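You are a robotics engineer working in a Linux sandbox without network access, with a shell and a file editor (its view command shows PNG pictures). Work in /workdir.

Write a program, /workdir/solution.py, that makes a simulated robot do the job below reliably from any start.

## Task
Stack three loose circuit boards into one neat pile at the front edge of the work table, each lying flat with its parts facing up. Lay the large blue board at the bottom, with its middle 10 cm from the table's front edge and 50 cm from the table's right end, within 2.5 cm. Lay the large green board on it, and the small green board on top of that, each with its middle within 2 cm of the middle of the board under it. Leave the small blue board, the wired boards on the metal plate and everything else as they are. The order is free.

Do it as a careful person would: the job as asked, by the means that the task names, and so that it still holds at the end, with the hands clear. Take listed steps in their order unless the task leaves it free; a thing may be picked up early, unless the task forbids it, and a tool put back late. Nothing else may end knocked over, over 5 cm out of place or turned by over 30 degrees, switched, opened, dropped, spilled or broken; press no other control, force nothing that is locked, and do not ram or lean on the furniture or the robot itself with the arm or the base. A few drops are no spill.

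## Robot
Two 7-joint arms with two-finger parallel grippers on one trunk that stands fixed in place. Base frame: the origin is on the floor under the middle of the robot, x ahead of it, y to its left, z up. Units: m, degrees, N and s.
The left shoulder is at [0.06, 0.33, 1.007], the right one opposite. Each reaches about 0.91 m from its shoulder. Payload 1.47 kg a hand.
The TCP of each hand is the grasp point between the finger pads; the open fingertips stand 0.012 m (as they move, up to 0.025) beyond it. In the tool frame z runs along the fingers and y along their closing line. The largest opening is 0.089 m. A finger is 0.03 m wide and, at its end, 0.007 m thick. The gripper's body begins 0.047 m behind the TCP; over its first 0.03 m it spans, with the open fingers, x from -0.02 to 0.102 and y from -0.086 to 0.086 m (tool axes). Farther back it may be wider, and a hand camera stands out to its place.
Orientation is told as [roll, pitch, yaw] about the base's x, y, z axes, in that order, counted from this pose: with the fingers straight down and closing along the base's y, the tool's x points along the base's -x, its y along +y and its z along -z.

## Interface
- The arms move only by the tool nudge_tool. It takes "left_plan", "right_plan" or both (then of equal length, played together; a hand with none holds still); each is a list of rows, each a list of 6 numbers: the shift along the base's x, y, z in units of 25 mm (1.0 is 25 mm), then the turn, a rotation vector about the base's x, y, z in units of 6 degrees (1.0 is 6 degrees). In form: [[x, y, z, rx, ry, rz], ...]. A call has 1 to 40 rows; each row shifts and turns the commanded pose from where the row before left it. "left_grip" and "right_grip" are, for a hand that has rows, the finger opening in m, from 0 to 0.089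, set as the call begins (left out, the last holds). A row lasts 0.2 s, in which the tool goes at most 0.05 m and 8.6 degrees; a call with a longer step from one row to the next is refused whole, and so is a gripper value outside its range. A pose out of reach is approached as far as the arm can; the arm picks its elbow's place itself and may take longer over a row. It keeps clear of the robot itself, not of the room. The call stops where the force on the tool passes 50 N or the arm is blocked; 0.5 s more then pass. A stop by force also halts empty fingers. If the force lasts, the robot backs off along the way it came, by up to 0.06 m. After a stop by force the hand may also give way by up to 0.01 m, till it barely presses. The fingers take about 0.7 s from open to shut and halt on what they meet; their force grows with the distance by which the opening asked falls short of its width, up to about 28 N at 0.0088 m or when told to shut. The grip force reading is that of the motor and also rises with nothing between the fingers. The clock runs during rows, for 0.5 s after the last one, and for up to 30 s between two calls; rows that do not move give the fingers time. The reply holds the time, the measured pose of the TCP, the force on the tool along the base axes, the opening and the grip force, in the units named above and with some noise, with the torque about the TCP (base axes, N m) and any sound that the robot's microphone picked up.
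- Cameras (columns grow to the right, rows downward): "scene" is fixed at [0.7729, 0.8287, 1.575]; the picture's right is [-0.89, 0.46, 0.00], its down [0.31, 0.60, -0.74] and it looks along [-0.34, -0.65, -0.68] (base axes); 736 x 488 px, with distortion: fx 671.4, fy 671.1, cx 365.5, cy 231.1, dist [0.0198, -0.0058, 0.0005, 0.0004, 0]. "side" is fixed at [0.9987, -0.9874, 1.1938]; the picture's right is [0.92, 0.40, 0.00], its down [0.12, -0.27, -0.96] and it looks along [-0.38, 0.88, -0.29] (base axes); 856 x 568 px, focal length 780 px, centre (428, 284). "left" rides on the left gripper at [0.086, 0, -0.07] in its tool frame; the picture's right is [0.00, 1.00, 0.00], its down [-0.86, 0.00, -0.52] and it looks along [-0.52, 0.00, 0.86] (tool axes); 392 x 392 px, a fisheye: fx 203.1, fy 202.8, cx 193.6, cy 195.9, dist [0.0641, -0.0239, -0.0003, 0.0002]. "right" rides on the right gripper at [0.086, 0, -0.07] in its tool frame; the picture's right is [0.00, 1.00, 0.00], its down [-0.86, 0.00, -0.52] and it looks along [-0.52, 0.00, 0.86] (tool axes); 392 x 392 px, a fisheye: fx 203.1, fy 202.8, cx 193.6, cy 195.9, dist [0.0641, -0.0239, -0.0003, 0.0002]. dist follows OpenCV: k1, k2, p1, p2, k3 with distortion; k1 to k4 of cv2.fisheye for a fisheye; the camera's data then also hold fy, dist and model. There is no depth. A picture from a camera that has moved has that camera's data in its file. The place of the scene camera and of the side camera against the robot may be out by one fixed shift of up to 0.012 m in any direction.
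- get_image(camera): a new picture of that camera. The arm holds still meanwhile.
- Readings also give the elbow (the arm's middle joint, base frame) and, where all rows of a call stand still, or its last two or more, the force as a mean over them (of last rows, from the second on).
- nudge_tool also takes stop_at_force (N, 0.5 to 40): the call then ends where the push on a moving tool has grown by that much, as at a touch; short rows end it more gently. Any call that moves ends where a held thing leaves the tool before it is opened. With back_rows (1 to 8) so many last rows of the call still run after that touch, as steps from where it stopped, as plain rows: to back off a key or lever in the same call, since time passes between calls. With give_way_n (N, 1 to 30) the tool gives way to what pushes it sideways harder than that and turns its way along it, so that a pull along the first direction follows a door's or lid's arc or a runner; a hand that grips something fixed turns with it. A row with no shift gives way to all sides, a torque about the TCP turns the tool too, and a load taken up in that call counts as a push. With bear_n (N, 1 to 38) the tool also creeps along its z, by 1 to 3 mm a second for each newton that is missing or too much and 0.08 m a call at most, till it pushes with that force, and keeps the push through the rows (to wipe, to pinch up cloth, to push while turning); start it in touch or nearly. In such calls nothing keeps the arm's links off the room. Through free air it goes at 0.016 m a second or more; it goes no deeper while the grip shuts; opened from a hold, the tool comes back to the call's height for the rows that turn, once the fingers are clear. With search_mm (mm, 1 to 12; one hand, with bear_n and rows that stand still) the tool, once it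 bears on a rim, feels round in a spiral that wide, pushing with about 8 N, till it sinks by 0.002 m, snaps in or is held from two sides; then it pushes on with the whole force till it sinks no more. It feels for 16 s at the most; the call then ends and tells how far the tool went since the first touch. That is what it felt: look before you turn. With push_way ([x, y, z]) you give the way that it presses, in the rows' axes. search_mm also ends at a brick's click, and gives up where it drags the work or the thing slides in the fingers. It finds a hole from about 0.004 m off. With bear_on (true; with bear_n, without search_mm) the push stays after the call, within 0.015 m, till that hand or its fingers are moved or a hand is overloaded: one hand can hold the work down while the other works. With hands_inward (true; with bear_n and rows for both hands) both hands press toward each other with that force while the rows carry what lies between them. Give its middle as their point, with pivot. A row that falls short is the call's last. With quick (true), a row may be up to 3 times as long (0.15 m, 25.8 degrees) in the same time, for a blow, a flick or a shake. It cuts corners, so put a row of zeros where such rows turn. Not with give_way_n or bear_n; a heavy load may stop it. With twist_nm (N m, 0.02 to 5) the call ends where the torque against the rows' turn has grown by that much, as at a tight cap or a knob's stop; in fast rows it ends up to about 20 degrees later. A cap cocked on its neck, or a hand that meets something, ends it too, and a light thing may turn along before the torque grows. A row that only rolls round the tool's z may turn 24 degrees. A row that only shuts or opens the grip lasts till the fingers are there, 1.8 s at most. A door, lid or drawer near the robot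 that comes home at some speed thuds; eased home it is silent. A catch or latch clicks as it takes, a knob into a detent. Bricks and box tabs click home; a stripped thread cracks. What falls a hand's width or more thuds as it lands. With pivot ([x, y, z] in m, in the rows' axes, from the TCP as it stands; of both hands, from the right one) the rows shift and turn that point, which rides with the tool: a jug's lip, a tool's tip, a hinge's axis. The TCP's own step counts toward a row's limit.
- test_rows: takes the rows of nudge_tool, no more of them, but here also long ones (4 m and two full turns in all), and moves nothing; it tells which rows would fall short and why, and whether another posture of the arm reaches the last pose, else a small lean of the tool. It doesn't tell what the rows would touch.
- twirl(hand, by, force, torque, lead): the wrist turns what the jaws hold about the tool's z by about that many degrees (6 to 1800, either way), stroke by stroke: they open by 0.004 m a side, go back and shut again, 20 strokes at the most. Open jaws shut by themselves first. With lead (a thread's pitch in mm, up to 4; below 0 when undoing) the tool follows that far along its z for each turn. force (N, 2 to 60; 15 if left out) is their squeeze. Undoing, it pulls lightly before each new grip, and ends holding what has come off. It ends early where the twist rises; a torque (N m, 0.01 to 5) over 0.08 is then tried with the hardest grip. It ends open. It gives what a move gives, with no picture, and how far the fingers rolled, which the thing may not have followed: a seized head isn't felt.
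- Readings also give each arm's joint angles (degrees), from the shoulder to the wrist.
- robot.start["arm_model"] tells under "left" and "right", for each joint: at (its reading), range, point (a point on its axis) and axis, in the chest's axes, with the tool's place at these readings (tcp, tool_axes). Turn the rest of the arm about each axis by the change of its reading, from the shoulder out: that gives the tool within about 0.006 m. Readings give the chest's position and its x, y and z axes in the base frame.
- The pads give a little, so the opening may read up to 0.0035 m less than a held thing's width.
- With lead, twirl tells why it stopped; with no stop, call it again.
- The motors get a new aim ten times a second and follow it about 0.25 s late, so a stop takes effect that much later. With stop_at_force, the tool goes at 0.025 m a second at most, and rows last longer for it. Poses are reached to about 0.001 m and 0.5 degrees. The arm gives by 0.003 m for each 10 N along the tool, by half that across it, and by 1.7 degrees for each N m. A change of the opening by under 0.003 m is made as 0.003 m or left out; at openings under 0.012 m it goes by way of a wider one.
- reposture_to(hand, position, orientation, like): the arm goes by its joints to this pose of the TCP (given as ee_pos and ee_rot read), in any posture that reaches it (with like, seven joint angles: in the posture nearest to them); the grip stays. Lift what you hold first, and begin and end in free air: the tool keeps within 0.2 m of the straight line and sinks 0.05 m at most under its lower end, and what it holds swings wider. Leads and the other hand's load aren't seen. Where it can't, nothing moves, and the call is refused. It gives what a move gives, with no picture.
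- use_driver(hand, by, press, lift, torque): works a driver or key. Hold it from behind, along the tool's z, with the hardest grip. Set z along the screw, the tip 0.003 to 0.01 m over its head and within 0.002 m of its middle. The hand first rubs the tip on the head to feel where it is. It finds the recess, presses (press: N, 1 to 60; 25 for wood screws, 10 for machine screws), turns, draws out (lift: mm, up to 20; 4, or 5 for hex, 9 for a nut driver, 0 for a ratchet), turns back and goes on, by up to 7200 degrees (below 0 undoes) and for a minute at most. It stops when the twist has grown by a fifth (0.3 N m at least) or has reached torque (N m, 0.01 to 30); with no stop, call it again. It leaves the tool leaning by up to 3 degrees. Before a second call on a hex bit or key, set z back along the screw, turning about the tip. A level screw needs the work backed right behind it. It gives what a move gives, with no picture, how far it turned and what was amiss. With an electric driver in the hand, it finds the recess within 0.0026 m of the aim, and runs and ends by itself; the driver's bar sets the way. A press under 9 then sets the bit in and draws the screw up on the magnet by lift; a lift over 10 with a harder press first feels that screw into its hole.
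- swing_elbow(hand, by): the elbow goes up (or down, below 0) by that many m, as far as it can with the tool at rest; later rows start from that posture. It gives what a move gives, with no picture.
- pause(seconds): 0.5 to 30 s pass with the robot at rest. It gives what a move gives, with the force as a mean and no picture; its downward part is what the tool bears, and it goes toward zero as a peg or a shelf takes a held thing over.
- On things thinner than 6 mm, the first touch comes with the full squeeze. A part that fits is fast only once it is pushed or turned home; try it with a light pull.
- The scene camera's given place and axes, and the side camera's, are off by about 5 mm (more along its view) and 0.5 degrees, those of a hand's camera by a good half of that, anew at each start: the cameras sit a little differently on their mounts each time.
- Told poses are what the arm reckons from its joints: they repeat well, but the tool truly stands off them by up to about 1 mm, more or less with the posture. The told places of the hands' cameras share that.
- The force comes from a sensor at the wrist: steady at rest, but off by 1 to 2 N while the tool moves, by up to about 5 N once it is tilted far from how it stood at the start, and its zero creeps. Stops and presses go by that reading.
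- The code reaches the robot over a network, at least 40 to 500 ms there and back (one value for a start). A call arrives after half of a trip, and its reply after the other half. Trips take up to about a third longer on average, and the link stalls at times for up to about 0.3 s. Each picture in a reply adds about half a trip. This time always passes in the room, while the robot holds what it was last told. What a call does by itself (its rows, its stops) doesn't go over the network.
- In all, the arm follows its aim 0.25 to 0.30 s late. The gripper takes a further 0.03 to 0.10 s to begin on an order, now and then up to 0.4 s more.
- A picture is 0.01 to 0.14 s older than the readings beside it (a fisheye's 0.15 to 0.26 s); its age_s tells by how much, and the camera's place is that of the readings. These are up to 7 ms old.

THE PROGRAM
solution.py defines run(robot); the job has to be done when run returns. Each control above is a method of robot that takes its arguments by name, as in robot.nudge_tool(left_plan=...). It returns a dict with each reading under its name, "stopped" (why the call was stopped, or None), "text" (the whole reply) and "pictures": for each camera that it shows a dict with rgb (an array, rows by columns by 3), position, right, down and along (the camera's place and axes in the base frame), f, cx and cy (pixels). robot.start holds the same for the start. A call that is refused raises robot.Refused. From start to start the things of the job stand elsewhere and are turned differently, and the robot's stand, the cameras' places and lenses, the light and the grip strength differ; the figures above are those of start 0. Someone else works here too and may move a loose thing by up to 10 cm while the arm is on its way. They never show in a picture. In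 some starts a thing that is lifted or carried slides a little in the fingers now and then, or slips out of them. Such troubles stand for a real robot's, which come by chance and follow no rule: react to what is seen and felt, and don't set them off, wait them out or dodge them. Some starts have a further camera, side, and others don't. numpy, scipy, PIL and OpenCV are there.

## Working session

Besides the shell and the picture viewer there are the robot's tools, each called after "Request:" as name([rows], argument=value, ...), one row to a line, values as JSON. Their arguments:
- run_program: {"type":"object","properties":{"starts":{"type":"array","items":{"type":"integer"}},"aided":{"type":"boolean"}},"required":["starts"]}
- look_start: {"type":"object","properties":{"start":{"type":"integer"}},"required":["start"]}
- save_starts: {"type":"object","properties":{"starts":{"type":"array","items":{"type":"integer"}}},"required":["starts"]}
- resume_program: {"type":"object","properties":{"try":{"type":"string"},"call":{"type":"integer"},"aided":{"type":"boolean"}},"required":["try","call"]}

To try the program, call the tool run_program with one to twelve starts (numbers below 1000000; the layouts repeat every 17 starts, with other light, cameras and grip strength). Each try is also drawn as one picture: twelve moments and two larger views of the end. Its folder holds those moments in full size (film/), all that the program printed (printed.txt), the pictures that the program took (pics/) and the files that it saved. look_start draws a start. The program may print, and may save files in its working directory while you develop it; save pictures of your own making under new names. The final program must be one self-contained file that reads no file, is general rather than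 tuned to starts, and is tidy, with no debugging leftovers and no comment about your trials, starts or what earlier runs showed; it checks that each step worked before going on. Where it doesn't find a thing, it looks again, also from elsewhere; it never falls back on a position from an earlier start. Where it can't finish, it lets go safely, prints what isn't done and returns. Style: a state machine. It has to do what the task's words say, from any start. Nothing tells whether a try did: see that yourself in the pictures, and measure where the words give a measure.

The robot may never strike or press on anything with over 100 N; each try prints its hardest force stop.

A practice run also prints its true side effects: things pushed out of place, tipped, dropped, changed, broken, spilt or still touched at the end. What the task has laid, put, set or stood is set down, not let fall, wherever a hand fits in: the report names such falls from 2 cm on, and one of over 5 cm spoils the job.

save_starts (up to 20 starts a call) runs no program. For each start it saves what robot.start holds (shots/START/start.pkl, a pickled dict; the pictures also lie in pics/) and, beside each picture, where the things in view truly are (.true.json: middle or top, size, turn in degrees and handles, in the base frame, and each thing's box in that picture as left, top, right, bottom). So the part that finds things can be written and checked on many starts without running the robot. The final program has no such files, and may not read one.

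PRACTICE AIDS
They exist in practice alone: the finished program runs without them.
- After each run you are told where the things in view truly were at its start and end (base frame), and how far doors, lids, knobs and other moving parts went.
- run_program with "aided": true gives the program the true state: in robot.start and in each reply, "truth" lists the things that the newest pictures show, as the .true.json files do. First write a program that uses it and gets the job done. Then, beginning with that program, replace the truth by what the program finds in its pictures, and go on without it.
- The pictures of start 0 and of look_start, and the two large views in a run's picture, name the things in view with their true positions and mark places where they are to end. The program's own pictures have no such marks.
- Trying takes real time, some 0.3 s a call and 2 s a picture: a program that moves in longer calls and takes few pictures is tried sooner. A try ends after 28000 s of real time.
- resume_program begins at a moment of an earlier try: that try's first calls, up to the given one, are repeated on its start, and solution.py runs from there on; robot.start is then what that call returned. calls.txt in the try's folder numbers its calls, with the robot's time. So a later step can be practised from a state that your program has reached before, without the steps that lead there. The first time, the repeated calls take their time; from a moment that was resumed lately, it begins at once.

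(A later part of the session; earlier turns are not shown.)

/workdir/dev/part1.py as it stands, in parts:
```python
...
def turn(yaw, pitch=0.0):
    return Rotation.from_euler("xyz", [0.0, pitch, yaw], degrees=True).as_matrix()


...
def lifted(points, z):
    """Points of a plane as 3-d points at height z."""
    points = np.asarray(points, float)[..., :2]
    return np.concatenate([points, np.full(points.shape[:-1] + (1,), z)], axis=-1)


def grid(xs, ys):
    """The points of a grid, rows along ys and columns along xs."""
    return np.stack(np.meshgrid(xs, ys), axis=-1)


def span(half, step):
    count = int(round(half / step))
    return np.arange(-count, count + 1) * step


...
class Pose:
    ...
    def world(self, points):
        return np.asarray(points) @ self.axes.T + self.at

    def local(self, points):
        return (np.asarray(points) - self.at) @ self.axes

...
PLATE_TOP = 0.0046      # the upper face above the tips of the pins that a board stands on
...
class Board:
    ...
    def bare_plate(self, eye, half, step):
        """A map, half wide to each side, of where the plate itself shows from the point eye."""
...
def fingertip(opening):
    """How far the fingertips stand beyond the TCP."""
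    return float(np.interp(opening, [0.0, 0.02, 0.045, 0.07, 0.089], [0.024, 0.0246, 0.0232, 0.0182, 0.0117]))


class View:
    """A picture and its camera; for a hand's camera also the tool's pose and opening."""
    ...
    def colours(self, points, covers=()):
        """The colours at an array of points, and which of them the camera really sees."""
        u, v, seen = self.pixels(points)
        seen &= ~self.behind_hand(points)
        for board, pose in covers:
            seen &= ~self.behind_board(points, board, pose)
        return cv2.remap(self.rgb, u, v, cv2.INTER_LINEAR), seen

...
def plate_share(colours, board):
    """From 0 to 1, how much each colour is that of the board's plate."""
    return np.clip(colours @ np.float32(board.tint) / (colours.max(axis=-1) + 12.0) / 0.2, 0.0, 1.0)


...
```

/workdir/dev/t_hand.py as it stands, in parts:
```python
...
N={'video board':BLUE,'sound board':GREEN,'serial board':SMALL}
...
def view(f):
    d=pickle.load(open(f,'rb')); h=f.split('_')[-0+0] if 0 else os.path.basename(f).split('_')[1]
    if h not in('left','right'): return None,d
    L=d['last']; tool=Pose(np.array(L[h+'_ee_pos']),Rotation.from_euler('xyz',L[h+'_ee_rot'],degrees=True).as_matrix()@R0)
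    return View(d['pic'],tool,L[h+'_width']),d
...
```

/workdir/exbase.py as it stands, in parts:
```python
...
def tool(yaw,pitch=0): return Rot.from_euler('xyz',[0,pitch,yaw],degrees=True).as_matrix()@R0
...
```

```bash
cd /workdir; cat exbase.py; cat lib.py; cat dev/t_scene.py; cat dev/t_hand.py; cat mont.py; cat solution.py | tail -120
```

```text
import numpy as np, pickle
from scipy.spatial.transform import Rotation as Rot
R0=np.diag([-1.,1,-1])
SH={'left':np.array([.06,.33,1.007]),'right':np.array([.06,-.33,1.007])}
SG={'left':-1,'right':1}
def Rz(a): return Rot.from_euler('z',a,degrees=True).as_matrix()
def tool(yaw,pitch=0): return Rot.from_euler('xyz',[0,pitch,yaw],degrees=True).as_matrix()@R0
def az(h,p): return np.degrees(np.arctan2(p[1]-SH[h][1],p[0]-SH[h][0]))
def near(a,ref): return ref+(a-ref+180)%360-180
def stretch(h,p,yaw,pitch=0):
    z=tool(yaw,pitch)[:,2]; d=SH[h]-(np.array(p)-0.2468*z); a=d@z
    return np.hypot(a,np.linalg.norm(d-a*z)-0.076)
class H:
    def __init__(s,robot):
        s.r=robot; s.last=dict(robot.start); s.truth={}; s.note(robot.start); s.n=0
    def note(s,rep):
        s.last.update({k:v for k,v in rep.items()})
        for t in rep.get('truth',[]) or []: s.truth[t['name']]=t
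        return rep
    def pose(s,h):
        return np.array(s.last[h+'_ee_pos']), Rot.from_euler('xyz',s.last[h+'_ee_rot'],degrees=True).as_matrix()@R0
    def yaw(s,h):
        return near(s.last[h+'_ee_rot'][2],az(h,s.pose(h)[0])+180-SG[h]*s.last[h+'_joint angles'][6])
    def rows(s,h,p,yaw,pitch,step=0.04,turn=8):
        p0,Q=s.pose(h); d=np.array(p)-p0; y0=s.yaw(h); t0=s.last[h+'_ee_rot'][1]
        yaw=near(yaw,az(h,p)+180)
        n=int(max(1,np.ceil(np.linalg.norm(d)/step),np.ceil(np.hypot(yaw-y0,pitch-t0)/turn)))
        n=min(n,40); rows=[]
        for i in range(1,n+1):
            R=tool(y0+(yaw-y0)*i/n,t0+(pitch-t0)*i/n)
            w=np.degrees(Rot.from_matrix(R@Q.T).as_rotvec()); Q=R
            rows.append(list(map(float,list(d/n/0.025)+list(w/6))))
        return rows
    def move(s,h,p,yaw,pitch=0,grip=None,step=0.04,**k):
        a={h+'_plan':s.rows(h,p,yaw,pitch,step)}
        if grip is not None: a[h+'_grip']=grip
        rep=s.note(s.r.nudge_tool(**a,**k)); s.show(h,rep,p,round(stretch(h,p,yaw,pitch),3)); return rep
    def grip(s,h,g):
        rep=s.note(s.r.nudge_tool(**{h+'_plan':[[0]*6],h+'_grip':g})); s.show(h,rep); return rep
    def show(s,h,rep,p=None,x=''):
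        print(round(rep['time_s'],1),h[0],None if p is None else np.round(p,4),x,'->',rep[h+'_ee_pos'],rep[h+'_ee_rot'],'F',rep[h+'_ft_force'],'w',rep[h+'_width'],rep[h+'_gripper_force'],'q',[round(v) for v in rep[h+'_joint angles']],(rep['stopped'] or '')[:75])
    def pic(s,cam,tag=''):
        rep=s.note(s.r.get_image(camera=cam)); s.n+=1
        pickle.dump(dict(pic=rep['pictures'][cam],truth=dict(s.truth),last={k:v for k,v in s.last.items() if k not in('pictures','truth')}),open(f'p{s.n:02d}_{cam}_{tag}.pkl','wb'))
        print('  pic',s.n,tag,[(n[:3],t['centre'],t['yaw'],t['tilt'],t['foot_top_z']) for n,t in s.truth.items() if n in('video board','sound board','serial board') and n.split()[0] in tag])
        return rep
    def at(s,name,x,y,z):
        t=s.truth[name]; v=Rz(t['yaw'])@[x,y,0]
        return np.array([t['centre'][0]+v[0],t['centre'][1]+v[1],z])
import pickle,json,glob,numpy as np,cv2
from PIL import Image
from scipy.spatial.transform import Rotation as Rot
def load(i):
    s=pickle.load(open(f'shots/{i}/start.pkl','rb'))
    th={}
    for f in glob.glob(f'shots/{i}/pics/*.true.json'):
        for t in json.load(open(f))['things']: th[t['name']]=t
    return s,th
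def project(p,P):
    d=np.asarray(P,float)-np.asarray(p['position'])
    x,y,z=d@np.asarray(p['right']),d@np.asarray(p['down']),d@np.asarray(p['along'])
    k=p.get('dist',np.zeros(5))
    if p.get('model')=='fisheye':
        r=np.hypot(x,y)+1e-12; t=np.arctan2(r,z); t2=t*t
        s=t*(1+t2*(k[0]+t2*(k[1]+t2*(k[2]+t2*k[3]))))/r
        a,b=x*s,y*s
    else:
        a,b=x/z,y/z; r2=a*a+b*b; g=1+r2*(k[0]+r2*(k[1]+r2*k[4]))
        a,b=a*g+2*k[2]*a*b+k[3]*(r2+2*a*a), b*g+k[2]*(r2+2*b*b)+2*k[3]*a*b
    return np.stack([p['f']*a+p['cx'],p.get('fy',p['f'])*b+p['cy']],-1)
def ortho(p,c,yaw,z,half=0.07,res=0.00025):
    n=int(2*half/res); u=(np.arange(n)+.5)*res-half
    X,Y=np.meshgrid(u,-u); a=np.radians(yaw)
    P=np.stack([c[0]+X*np.cos(a)-Y*np.sin(a),c[1]+X*np.sin(a)+Y*np.cos(a),X*0+z],-1)
    uv=project(p,P).astype(np.float32)
    return cv2.remap(p['rgb'],uv[...,0],uv[...,1],cv2.INTER_CUBIC)
import sys,time; sys.path.insert(0,'/workdir'); import os; os.chdir('/workdir')
from lib import load
from part1 import *
N={'video board':BLUE,'sound board':GREEN,'serial board':SMALL}
cam=sys.argv[1]
for i in range(int(sys.argv[2]),int(sys.argv[3])):
    s,th=load(i); v=View(s['pictures'][cam]); out=[]; t0=time.time()
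    for n,b in N.items():
        fits=[refine(v,b,p) for p in rough_poses(v,b,np.array([.75,0,.7646]),0.55)]
        t=th[n]
        ok=[f for f in fits if apart(f.pose.at,t['centre'])<.03 and abs(unwrap(f.pose.yaw-t['yaw'],0))<10]
        bad=[f for f in fits if not any(f is o for o in ok)]
        f=max(ok,key=lambda f:f.match,default=None); w=max(bad,key=lambda f:f.match,default=None)
        out.append(('MISS'+' '*28 if f is None else '%.2f/%.2f d%4.1f z%5.1f y%4.1f t%3.1f'%(f.match,f.seen,1e3*apart(f.pose.at,t['centre']),1e3*(f.pose.at[2]-.7646),unwrap(f.pose.yaw-t['yaw'],0),f.pose.tilt))+(' w%.2f@%3d'%(w.match,1e3*apart(w.pose.at,t['centre'])) if w else ' '*10))
    print('%2d'%i,' | '.join(out),'%.1fs'%(time.time()-t0))
import sys,time,glob,pickle; sys.path.insert(0,'/workdir'); import os; os.chdir('/workdir')
from part1 import *
from PIL import Image
N={'video board':BLUE,'sound board':GREEN,'serial board':SMALL}
R0=np.diag([-1.,1,-1])
def view(f):
    d=pickle.load(open(f,'rb')); h=f.split('_')[-0+0] if 0 else os.path.basename(f).split('_')[1]
    if h not in('left','right'): return None,d
    L=d['last']; tool=Pose(np.array(L[h+'_ee_pos']),Rotation.from_euler('xyz',L[h+'_ee_rot'],degrees=True).as_matrix()@R0)
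    return View(d['pic'],tool,L[h+'_width']),d
if __name__=='__main__':
  for f in sorted(glob.glob(sys.argv[1])):
    v,d=view(f)
    if v is None: continue
    out=[]; t0=time.time()
    for n,b in N.items():
        t=d['truth'][n]; z=t['foot_top_z'][0]+PLATE_TOP
        if apart(t['centre'],v.tool.at)>0.2: out.append(' '*48); continue
        fits=[refine(v,b,p) for p in rough_poses(v,b,np.array([*t['centre'][:2],z]),0.1)]
        ok=[f for f in fits if apart(f.pose.at,t['centre'])<.01 and abs(unwrap(f.pose.yaw-t['yaw'],0))<10]
        bad=[f for f in fits if not any(f is o for o in ok)]
        g=max(ok,key=lambda f:f.match,default=None); w=max(bad,key=lambda f:f.match,default=None)
        out.append(('MISS'+' '*34 if g is None else '%.2f/%.2f d%4.1f %4.1f z%5.1f y%4.1f t%3.1f'%(g.match,g.seen,*(1e3*(g.pose.at[:2]-t['centre'][:2])),1e3*(g.pose.at[2]-z),unwrap(g.pose.yaw-t['yaw'],0),g.pose.tilt))+(' w%.2f/%.2f'%(w.match,w.seen) if w else ' '*10))
    print('%-22s'%os.path.basename(f)[:-4][:22],' | '.join(out),'%.1fs'%(time.time()-t0))
from lib import *
import sys
d=sys.argv[1]; ids=[int(a) for a in sys.argv[2:]]
ims=[]
for i in ids:
    f=glob.glob(f'{d}/p{i:02d}_*.pkl')[0]
    im=pickle.load(open(f,'rb'))['pic']['rgb']
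    im=cv2.resize(im,(392,392)) if im.shape[0]!=392 else im.copy()
    cv2.putText(im,f.split('/')[-1][:-4],(4,385),0,0.5,(255,255,0),1); ims.append(im)
while len(ims)%5: ims.append(ims[0]*0)
Image.fromarray(np.vstack([np.hstack(ims[i:i+5]) for i in range(0,len(ims),5)])).save('pics/o.png')
import numpy as np, pickle
from scipy.spatial.transform import Rotation as Rot
R0=np.diag([-1.,1,-1])
SH={'left':np.array([.06,.33,1.007]),'right':np.array([.06,-.33,1.007])}
SG={'left':-1,'right':1}
def Rz(a): return Rot.from_euler('z',a,degrees=True).as_matrix()
def tool(yaw,pitch=0): return Rot.from_euler('xyz',[0,pitch,yaw],degrees=True).as_matrix()@R0
def az(h,p): return np.degrees(np.arctan2(p[1]-SH[h][1],p[0]-SH[h][0]))
def near(a,ref): return ref+(a-ref+180)%360-180
def stretch(h,p,yaw,pitch=0):
    z=tool(yaw,pitch)[:,2]; d=SH[h]-(np.array(p)-0.2468*z); a=d@z
    return np.hypot(a,np.linalg.norm(d-a*z)-0.076)
class H:
    def __init__(s,robot):
        s.r=robot; s.last=dict(robot.start); s.truth={}; s.note(robot.start); s.n=0
    def note(s,rep):
        s.last.update({k:v for k,v in rep.items()})
        for t in rep.get('truth',[]) or []: s.truth[t['name']]=t
        return rep
    def pose(s,h):
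        return np.array(s.last[h+'_ee_pos']), Rot.from_euler('xyz',s.last[h+'_ee_rot'],degrees=True).as_matrix()@R0
    def yaw(s,h):
        return near(s.last[h+'_ee_rot'][2],az(h,s.pose(h)[0])+180-SG[h]*s.last[h+'_joint angles'][6])
    def rows(s,h,p,yaw,pitch,step=0.04,turn=8):
        p0,Q=s.pose(h); d=np.array(p)-p0; y0=s.yaw(h); t0=s.last[h+'_ee_rot'][1]
        yaw=near(yaw,az(h,p)+180)
        n=int(max(1,np.ceil(np.linalg.norm(d)/step),np.ceil(np.hypot(yaw-y0,pitch-t0)/turn)))
        n=min(n,40); rows=[]
        for i in range(1,n+1):
            R=tool(y0+(yaw-y0)*i/n,t0+(pitch-t0)*i/n)
            w=np.degrees(Rot.from_matrix(R@Q.T).as_rotvec()); Q=R
            rows.append(list(map(float,list(d/n/0.025)+list(w/6))))
        return rows
    def move(s,h,p,yaw,pitch=0,grip=None,step=0.04,**k):
        a={h+'_plan':s.rows(h,p,yaw,pitch,step)}
        if grip is not None: a[h+'_grip']=grip
        rep=s.note(s.r.nudge_tool(**a,**k)); s.show(h,rep,p,round(stretch(h,p,yaw,pitch),3)); return rep
    def grip(s,h,g):
        rep=s.note(s.r.nudge_tool(**{h+'_plan':[[0]*6],h+'_grip':g})); s.show(h,rep); return rep
    def show(s,h,rep,p=None,x=''):
        print(round(rep['time_s'],1),h[0],None if p is None else np.round(p,4),x,'->',rep[h+'_ee_pos'],rep[h+'_ee_rot'],'F',rep[h+'_ft_force'],'w',rep[h+'_width'],rep[h+'_gripper_force'],'q',[round(v) for v in rep[h+'_joint angles']],(rep['stopped'] or '')[:75])
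    def pic(s,cam,tag=''):
        rep=s.note(s.r.get_image(camera=cam)); s.n+=1
        pickle.dump(dict(pic=rep['pictures'][cam],truth=dict(s.truth),last={k:v for k,v in s.last.items() if k not in('pictures','truth')}),open(f'p{s.n:02d}_{cam}_{tag}.pkl','wb'))
        print('  pic',s.n,tag,[(n[:3],t['centre'],t['yaw'],t['tilt'],t['foot_top_z']) for n,t in s.truth.items() if n in('video board','sound board','serial board') and n.split()[0] in tag])
        return rep
    def at(s,name,x,y,z):
        t=s.truth[name]; v=Rz(t['yaw'])@[x,y,0]
        return np.array([t['centre'][0]+v[0],t['centre'][1]+v[1],z])
def pickplace(s,h,n,ridges,goal,base,opening):
    tag=n.split()[0]
    best=None
    for x,y,zt in ridges:
        p=s.at(n,x,y,0.76+0.0245+zt)
        for k in(0,180):
            yaw=near(s.truth[n]['yaw']+90+k,az(h,p)+180)
            if abs(yaw-az(h,p)-180)>150: continue
            c=max(0,stretch(h,p,yaw)-0.635)*1e5+abs(yaw-az(h,p)-180)*.1+zt*1e4
            if best is None or c<best[0]: best=(c,x,y,zt,yaw,p)
    c,x,y,zt,yaw,p=best; print(n,best)
    s.move(h,p+[0,0,0.06],yaw,grip=opening); s.pic(h,tag+'_hover')
    s.move(h,p+[0,0,0.015],yaw)
    s.move(h,p,yaw,step=0.003,stop_at_force=3); s.pic(h,tag+'_down')
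    s.grip(h,0.0); s.pic(h,tag+'_closed')
    rel=s.truth[n]['yaw']-yaw
    lift=base-0.76+0.015
    s.move(h,p+[0,0,lift],yaw,step=0.008); s.pic(h,tag+'_lifted')
    by=0 if x<0 else 180
    q=np.array([*goal,p[2]+lift])+Rz(by)@[x,y,0]; y2=by-rel
    s.move(h,q,y2,step=0.025); s.pic(h,tag+'_over')
    s.move(h,q-[0,0,0.02],y2,step=0.001,stop_at_force=2); s.pic(h,tag+'_set')
    s.grip(h,opening); s.pic(h,tag+'_free')
    s.move(h,q+[0,0,0.05],y2); s.pic(h,tag+'_after')
    s.move(h,[0.5,SH[h][1],0.95],180,grip=0.089)
def run(robot):
    s=H(robot); T=s.truth['work table']['centre']; goal=[T[0]-.344,T[1]-.35]
    for h in SH:
        s.move(h,[0.5,SH[h][1],0.98],180); s.pic(h,'home')
    pickplace(s,'left','video board',[(-.045,0.002,0.003),(.045,0.002,0.008)],goal,0.76,0.02)
    pickplace(s,'right','sound board',[(-.045,0.002,0.003),(.045,0.002,0.004)],goal,0.773,0.016)
    h='right'; n='serial board'
    c=s.at(n,0,0,0.7616); a=az(h,c); u=Rz(a)@[1,0,0]
    pitch=45; yaw=a+180
    tip=tool(yaw,pitch)@[-0.015,0,0.0245]
    p=c-0.015*u-tip
    s.move(h,p+[-.03,0,0.08],yaw,pitch,grip=0.089); s.pic(h,'serial_look')
    s.move(h,p+[0,0,0.015],yaw,pitch,grip=0.0); s.pic(h,'serial_hover')
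    s.move(h,p-[0,0,0.006],yaw,pitch,step=0.001,stop_at_force=3); s.pic(h,'serial_touch'); s.pic('side','serial')
    p=s.pose(h)[0]-[0,0,0.001]
    d=np.array([goal[0]+0.02,goal[1]-0.15,0])-[c[0],c[1],0]
    for k in range(1,4):
        s.move(h,p+d*k/3,yaw,pitch,step=0.008); s.pic(h,'serial_drag')
    s.move(h,p+d+[0,0,0.08],yaw,pitch,grip=0.089); s.pic(h,'serial_look')
    pickplace(s,'right',n,[(.023,0.004,0.002)],goal,0.783,0.025)
    s.pic('side','video sound serial'); s.pic('scene','video sound serial')
```

View /workdir/start0/pics/000_scene.png

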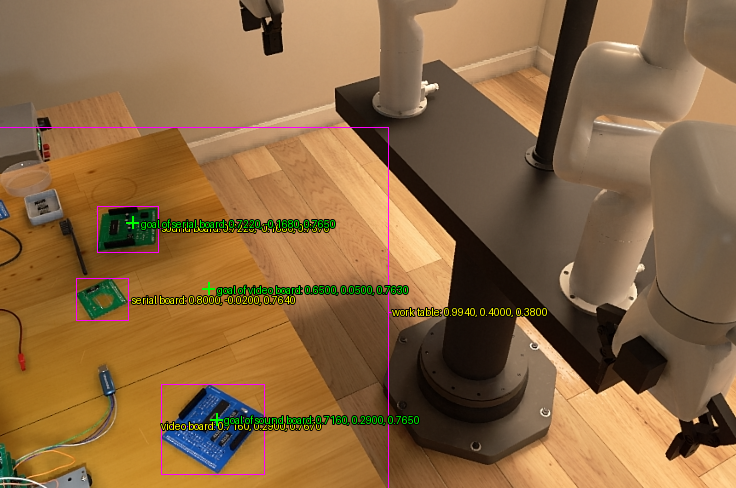

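```bash
cd /workdir; python mont.py runs/003_start14 1 2 3 4 6 7 10 11 12 14 15 18 19 20 21; ls runs/003_start14; nproc; free -g
```

```text
calls.txt
film
film.png
p01_left_home.pkl
p02_right_home.pkl
p03_left_video_hover.pkl
p04_left_video_down.pkl
p05_left_video_closed.pkl
p06_left_video_lifted.pkl
p07_left_video_over.pkl
p08_left_video_set.pkl
p09_left_video_free.pkl
p10_left_video_after.pkl
p11_right_sound_hover.pkl
p12_right_sound_down.pkl
p13_right_sound_closed.pkl
p14_right_sound_lifted.pkl
p15_right_sound_over.pkl
p16_right_sound_set.pkl
p17_right_sound_free.pkl
p18_right_sound_after.pkl
p19_right_serial_look.pkl
p20_right_serial_hover.pkl
p21_right_serial_touch.pkl
p22_side_serial.pkl
p23_right_serial_drag.pkl
p24_right_serial_drag.pkl
p25_right_serial_drag.pkl
p26_right_serial_look.pkl
p27_right_serial_hover.pkl
p28_right_serial_down.pkl
p29_right_serial_closed.pkl
p30_right_serial_lifted.pkl
p31_right_serial_over.pkl
p32_right_serial_set.pkl
p33_right_serial_free.pkl
p34_right_serial_after.pkl
p35_side_video sound serial.pkl
p36_scene_video sound serial.pkl
pics
printed.txt
solution.py
2
               total        used        free      shared  buff/cache   available
Mem:               3           0           3           0           0           3
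Swap:              0           0           0
```

View /workdir/pics/o.png

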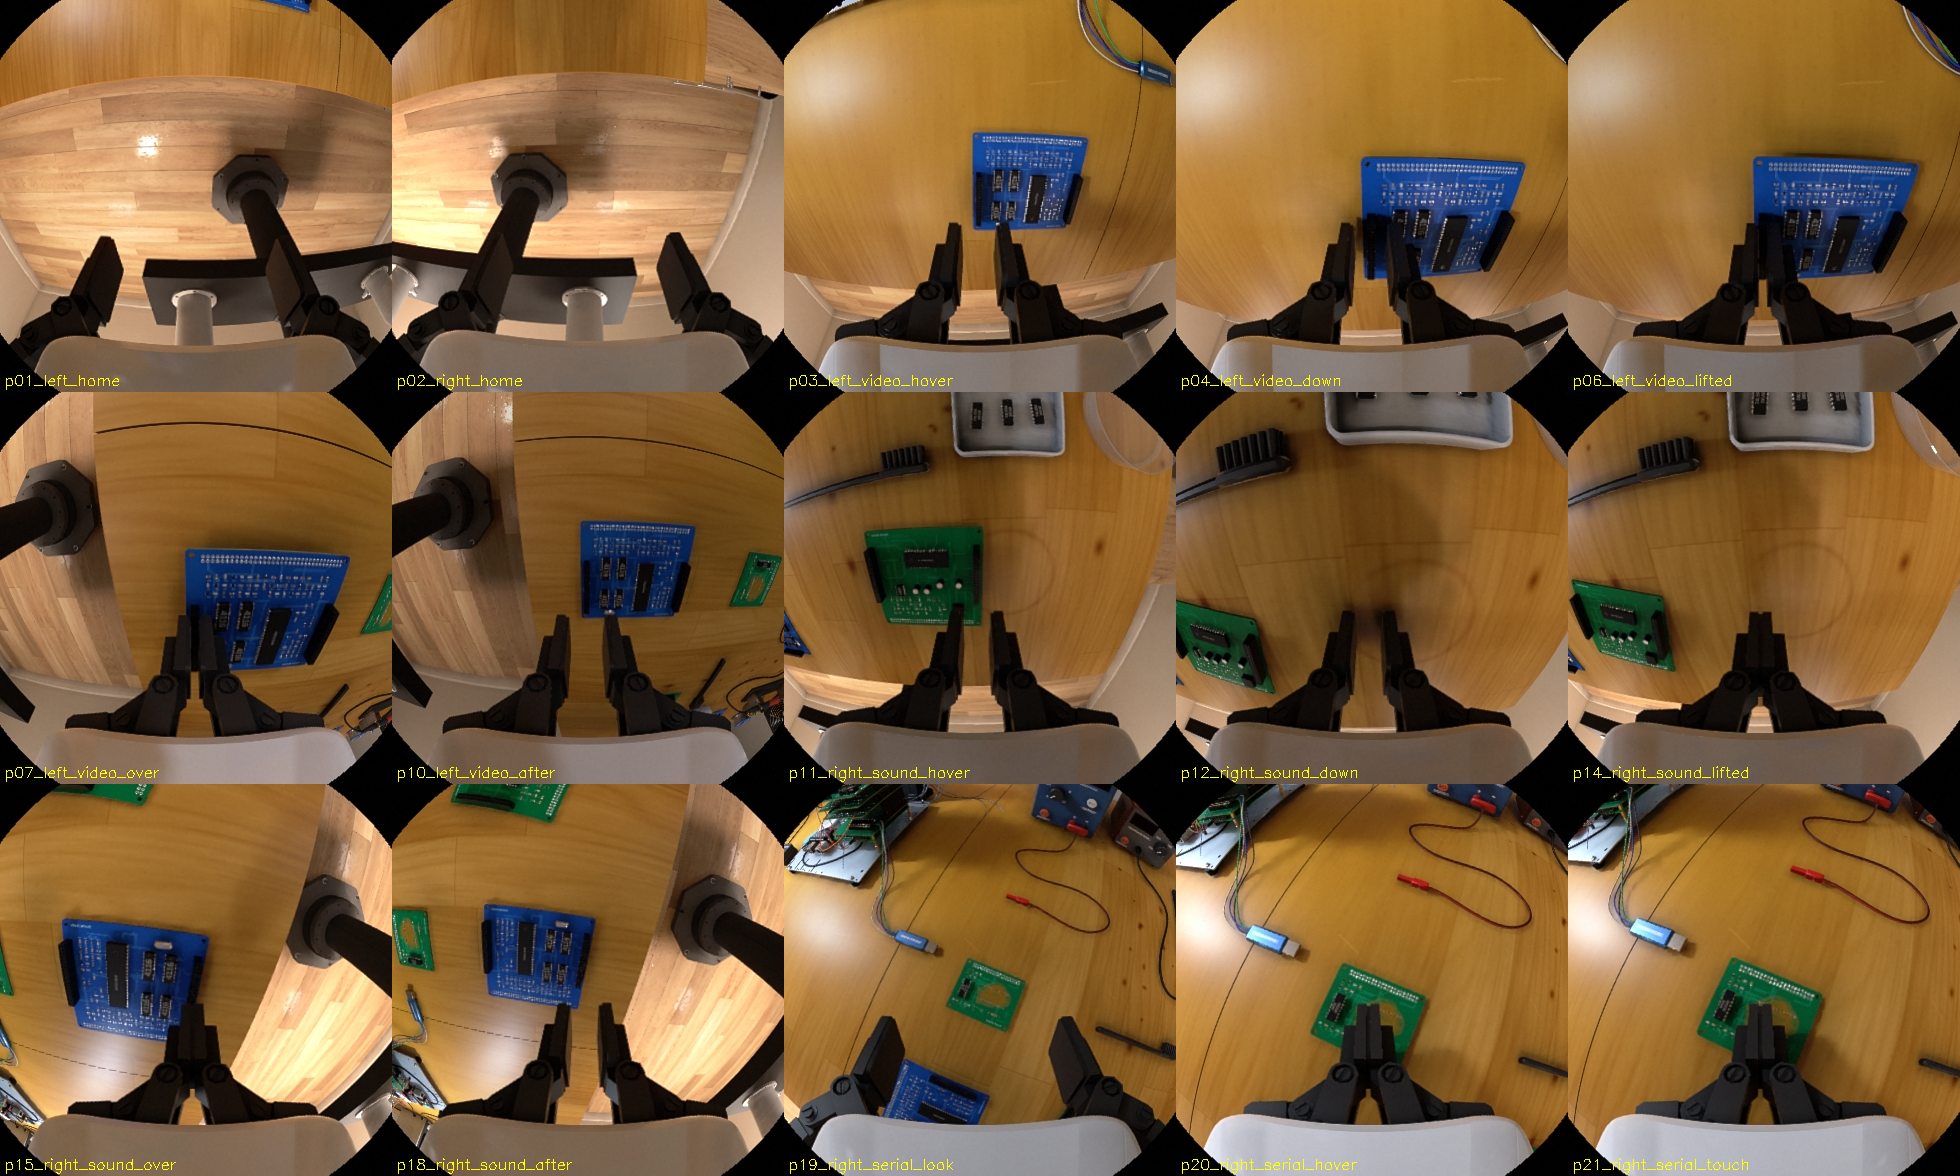

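```bash
cd /workdir; cat > dev/vis.py <<'EOF'
import sys,os,glob,pickle; sys.path.insert(0,'/workdir'); sys.path.insert(0,'/workdir/dev'); os.chdir('/workdir')
from part1 import *
from t_hand import view,N
from PIL import Image
d=sys.argv[1]; ims=[]
for spec in sys.argv[2:]:
    i,n=spec.split(':'); n=[k for k in N if k.startswith(n)][0]; b=N[n]
    v,D=view(glob.glob(f'{d}/p{int(i):02d}_*.pkl')[0]); t=D['truth'][n]
    pose=Pose(np.array([*t['centre'][:2],t['foot_top_z'][0]+PLATE_TOP]),turn(t['yaw']))
    step,half=0.0004,0.065
    pts=grid(span(half,step),span(half,step))
    col,seen=v.colours(pose.world(lifted(pts,0)))
    sh=plate_share(col,b); pl=b.bare_plate(pose.local(v.eye),half,step)
    a=col.astype(np.uint8).copy()
    cs,_=cv2.findContours((pl>.5).astype(np.uint8),cv2.RETR_LIST,cv2.CHAIN_APPROX_NONE); cv2.drawContours(a,cs,-1,(255,255,0),1)
    cs,_=cv2.findContours((seen).astype(np.uint8),cv2.RETR_LIST,cv2.CHAIN_APPROX_NONE); cv2.drawContours(a,cs,-1,(255,0,0),1)
    c=np.dstack([sh*255]*3).astype(np.uint8); c[~seen]=(c[~seen]*.5+[80,0,0]).astype(np.uint8)
    ims.append(np.vstack([a[::-1],c[::-1]]))
Image.fromarray(np.hstack(ims)).save('pics/o.png')
EOF
python dev/vis.py runs/003_start14 3:v 4:v 6:v 11:so 21:se 28:se
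```

```text
(no output)
```

View /workdir/pics/o.png

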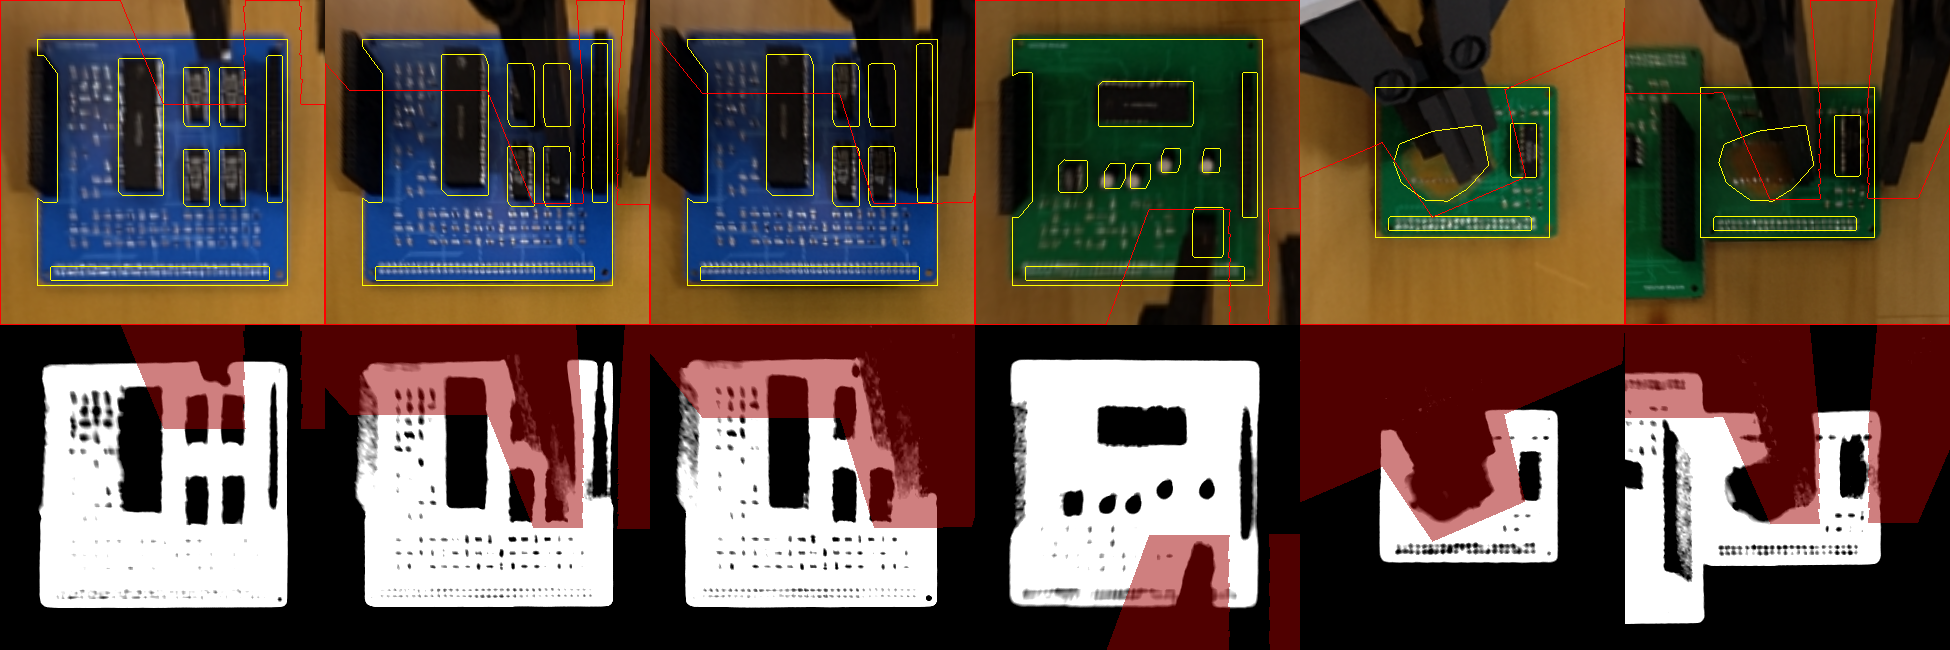

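```bash
cd /workdir; cat > dev/vis2.py <<'EOF'
import sys,os,glob,pickle; sys.path.insert(0,'/workdir'); sys.path.insert(0,'/workdir/dev'); os.chdir('/workdir')
from part1 import *
from t_hand import view,N
from PIL import Image
def behind_hand(self, points):
    eye = self.tool.local(self.eye)
    ray = self.tool.local(points) - eye
    hidden = np.zeros(points.shape[:-1], bool)
    for depth in np.linspace(0.014, -0.016, 6):
        share = (depth - eye[0]) / np.minimum(ray[..., 0], -1e-6)
        side = np.abs(eye[1] + share * ray[..., 1]) - self.opening / 2
        behind_tip = fingertip(self.opening) - eye[2] - share * ray[..., 2]
        thickness = np.interp(behind_tip, [0.0, 0.045, 0.06], [0.009, 0.023, 0.055])
        hidden |= (share < 1.0) & (behind_tip > 0.0) & (side > -0.002) & (side < thickness)
    share = (0.02 - eye[0]) / np.minimum(ray[..., 0], -1e-6)
    return hidden | (eye[2] + share * ray[..., 2] < -0.043)
View.behind_hand=behind_hand
ims=[]
for d,i in [('runs/003_start14',k) for k in (1,3,12,14,19,20,27)]+[('runs/002_start0',k) for k in (1,3,5)]:
    v,D=view(glob.glob(f'{d}/p{int(i):02d}_*.pkl')[0])
    if v is None: continue
    p=v.picture; U,V=np.meshgrid(np.arange(392),np.arange(392)); a=(U-p['cx'])/p['f']; b=(V-p['cy'])/p['fy']; r=np.hypot(a,b)+1e-9
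    th=np.linspace(0,1.5,200); k=p['dist']; t=np.interp(r,th*np.polyval([k[3],k[2],k[1],k[0],1],th**2),th)
    ray=np.stack([np.sin(t)*a/r,np.sin(t)*b/r,np.cos(t)],-1)@v.axes
    m=v.behind_hand(v.eye+0.3*ray); im=(255*(v.rgb/255)**0.6).astype(np.uint8).copy()
    cs,_=cv2.findContours(m.astype(np.uint8),cv2.RETR_LIST,cv2.CHAIN_APPROX_NONE); cv2.drawContours(im,cs,-1,(255,0,0),1)
    ims.append(im[170:])
while len(ims)%4: ims.append(ims[0]*0)
Image.fromarray(np.vstack([np.hstack(ims[i:i+4]) for i in range(0,len(ims),4)])).save('pics/o.png')
EOF
python dev/vis2.py
```

```text
(no output)
```

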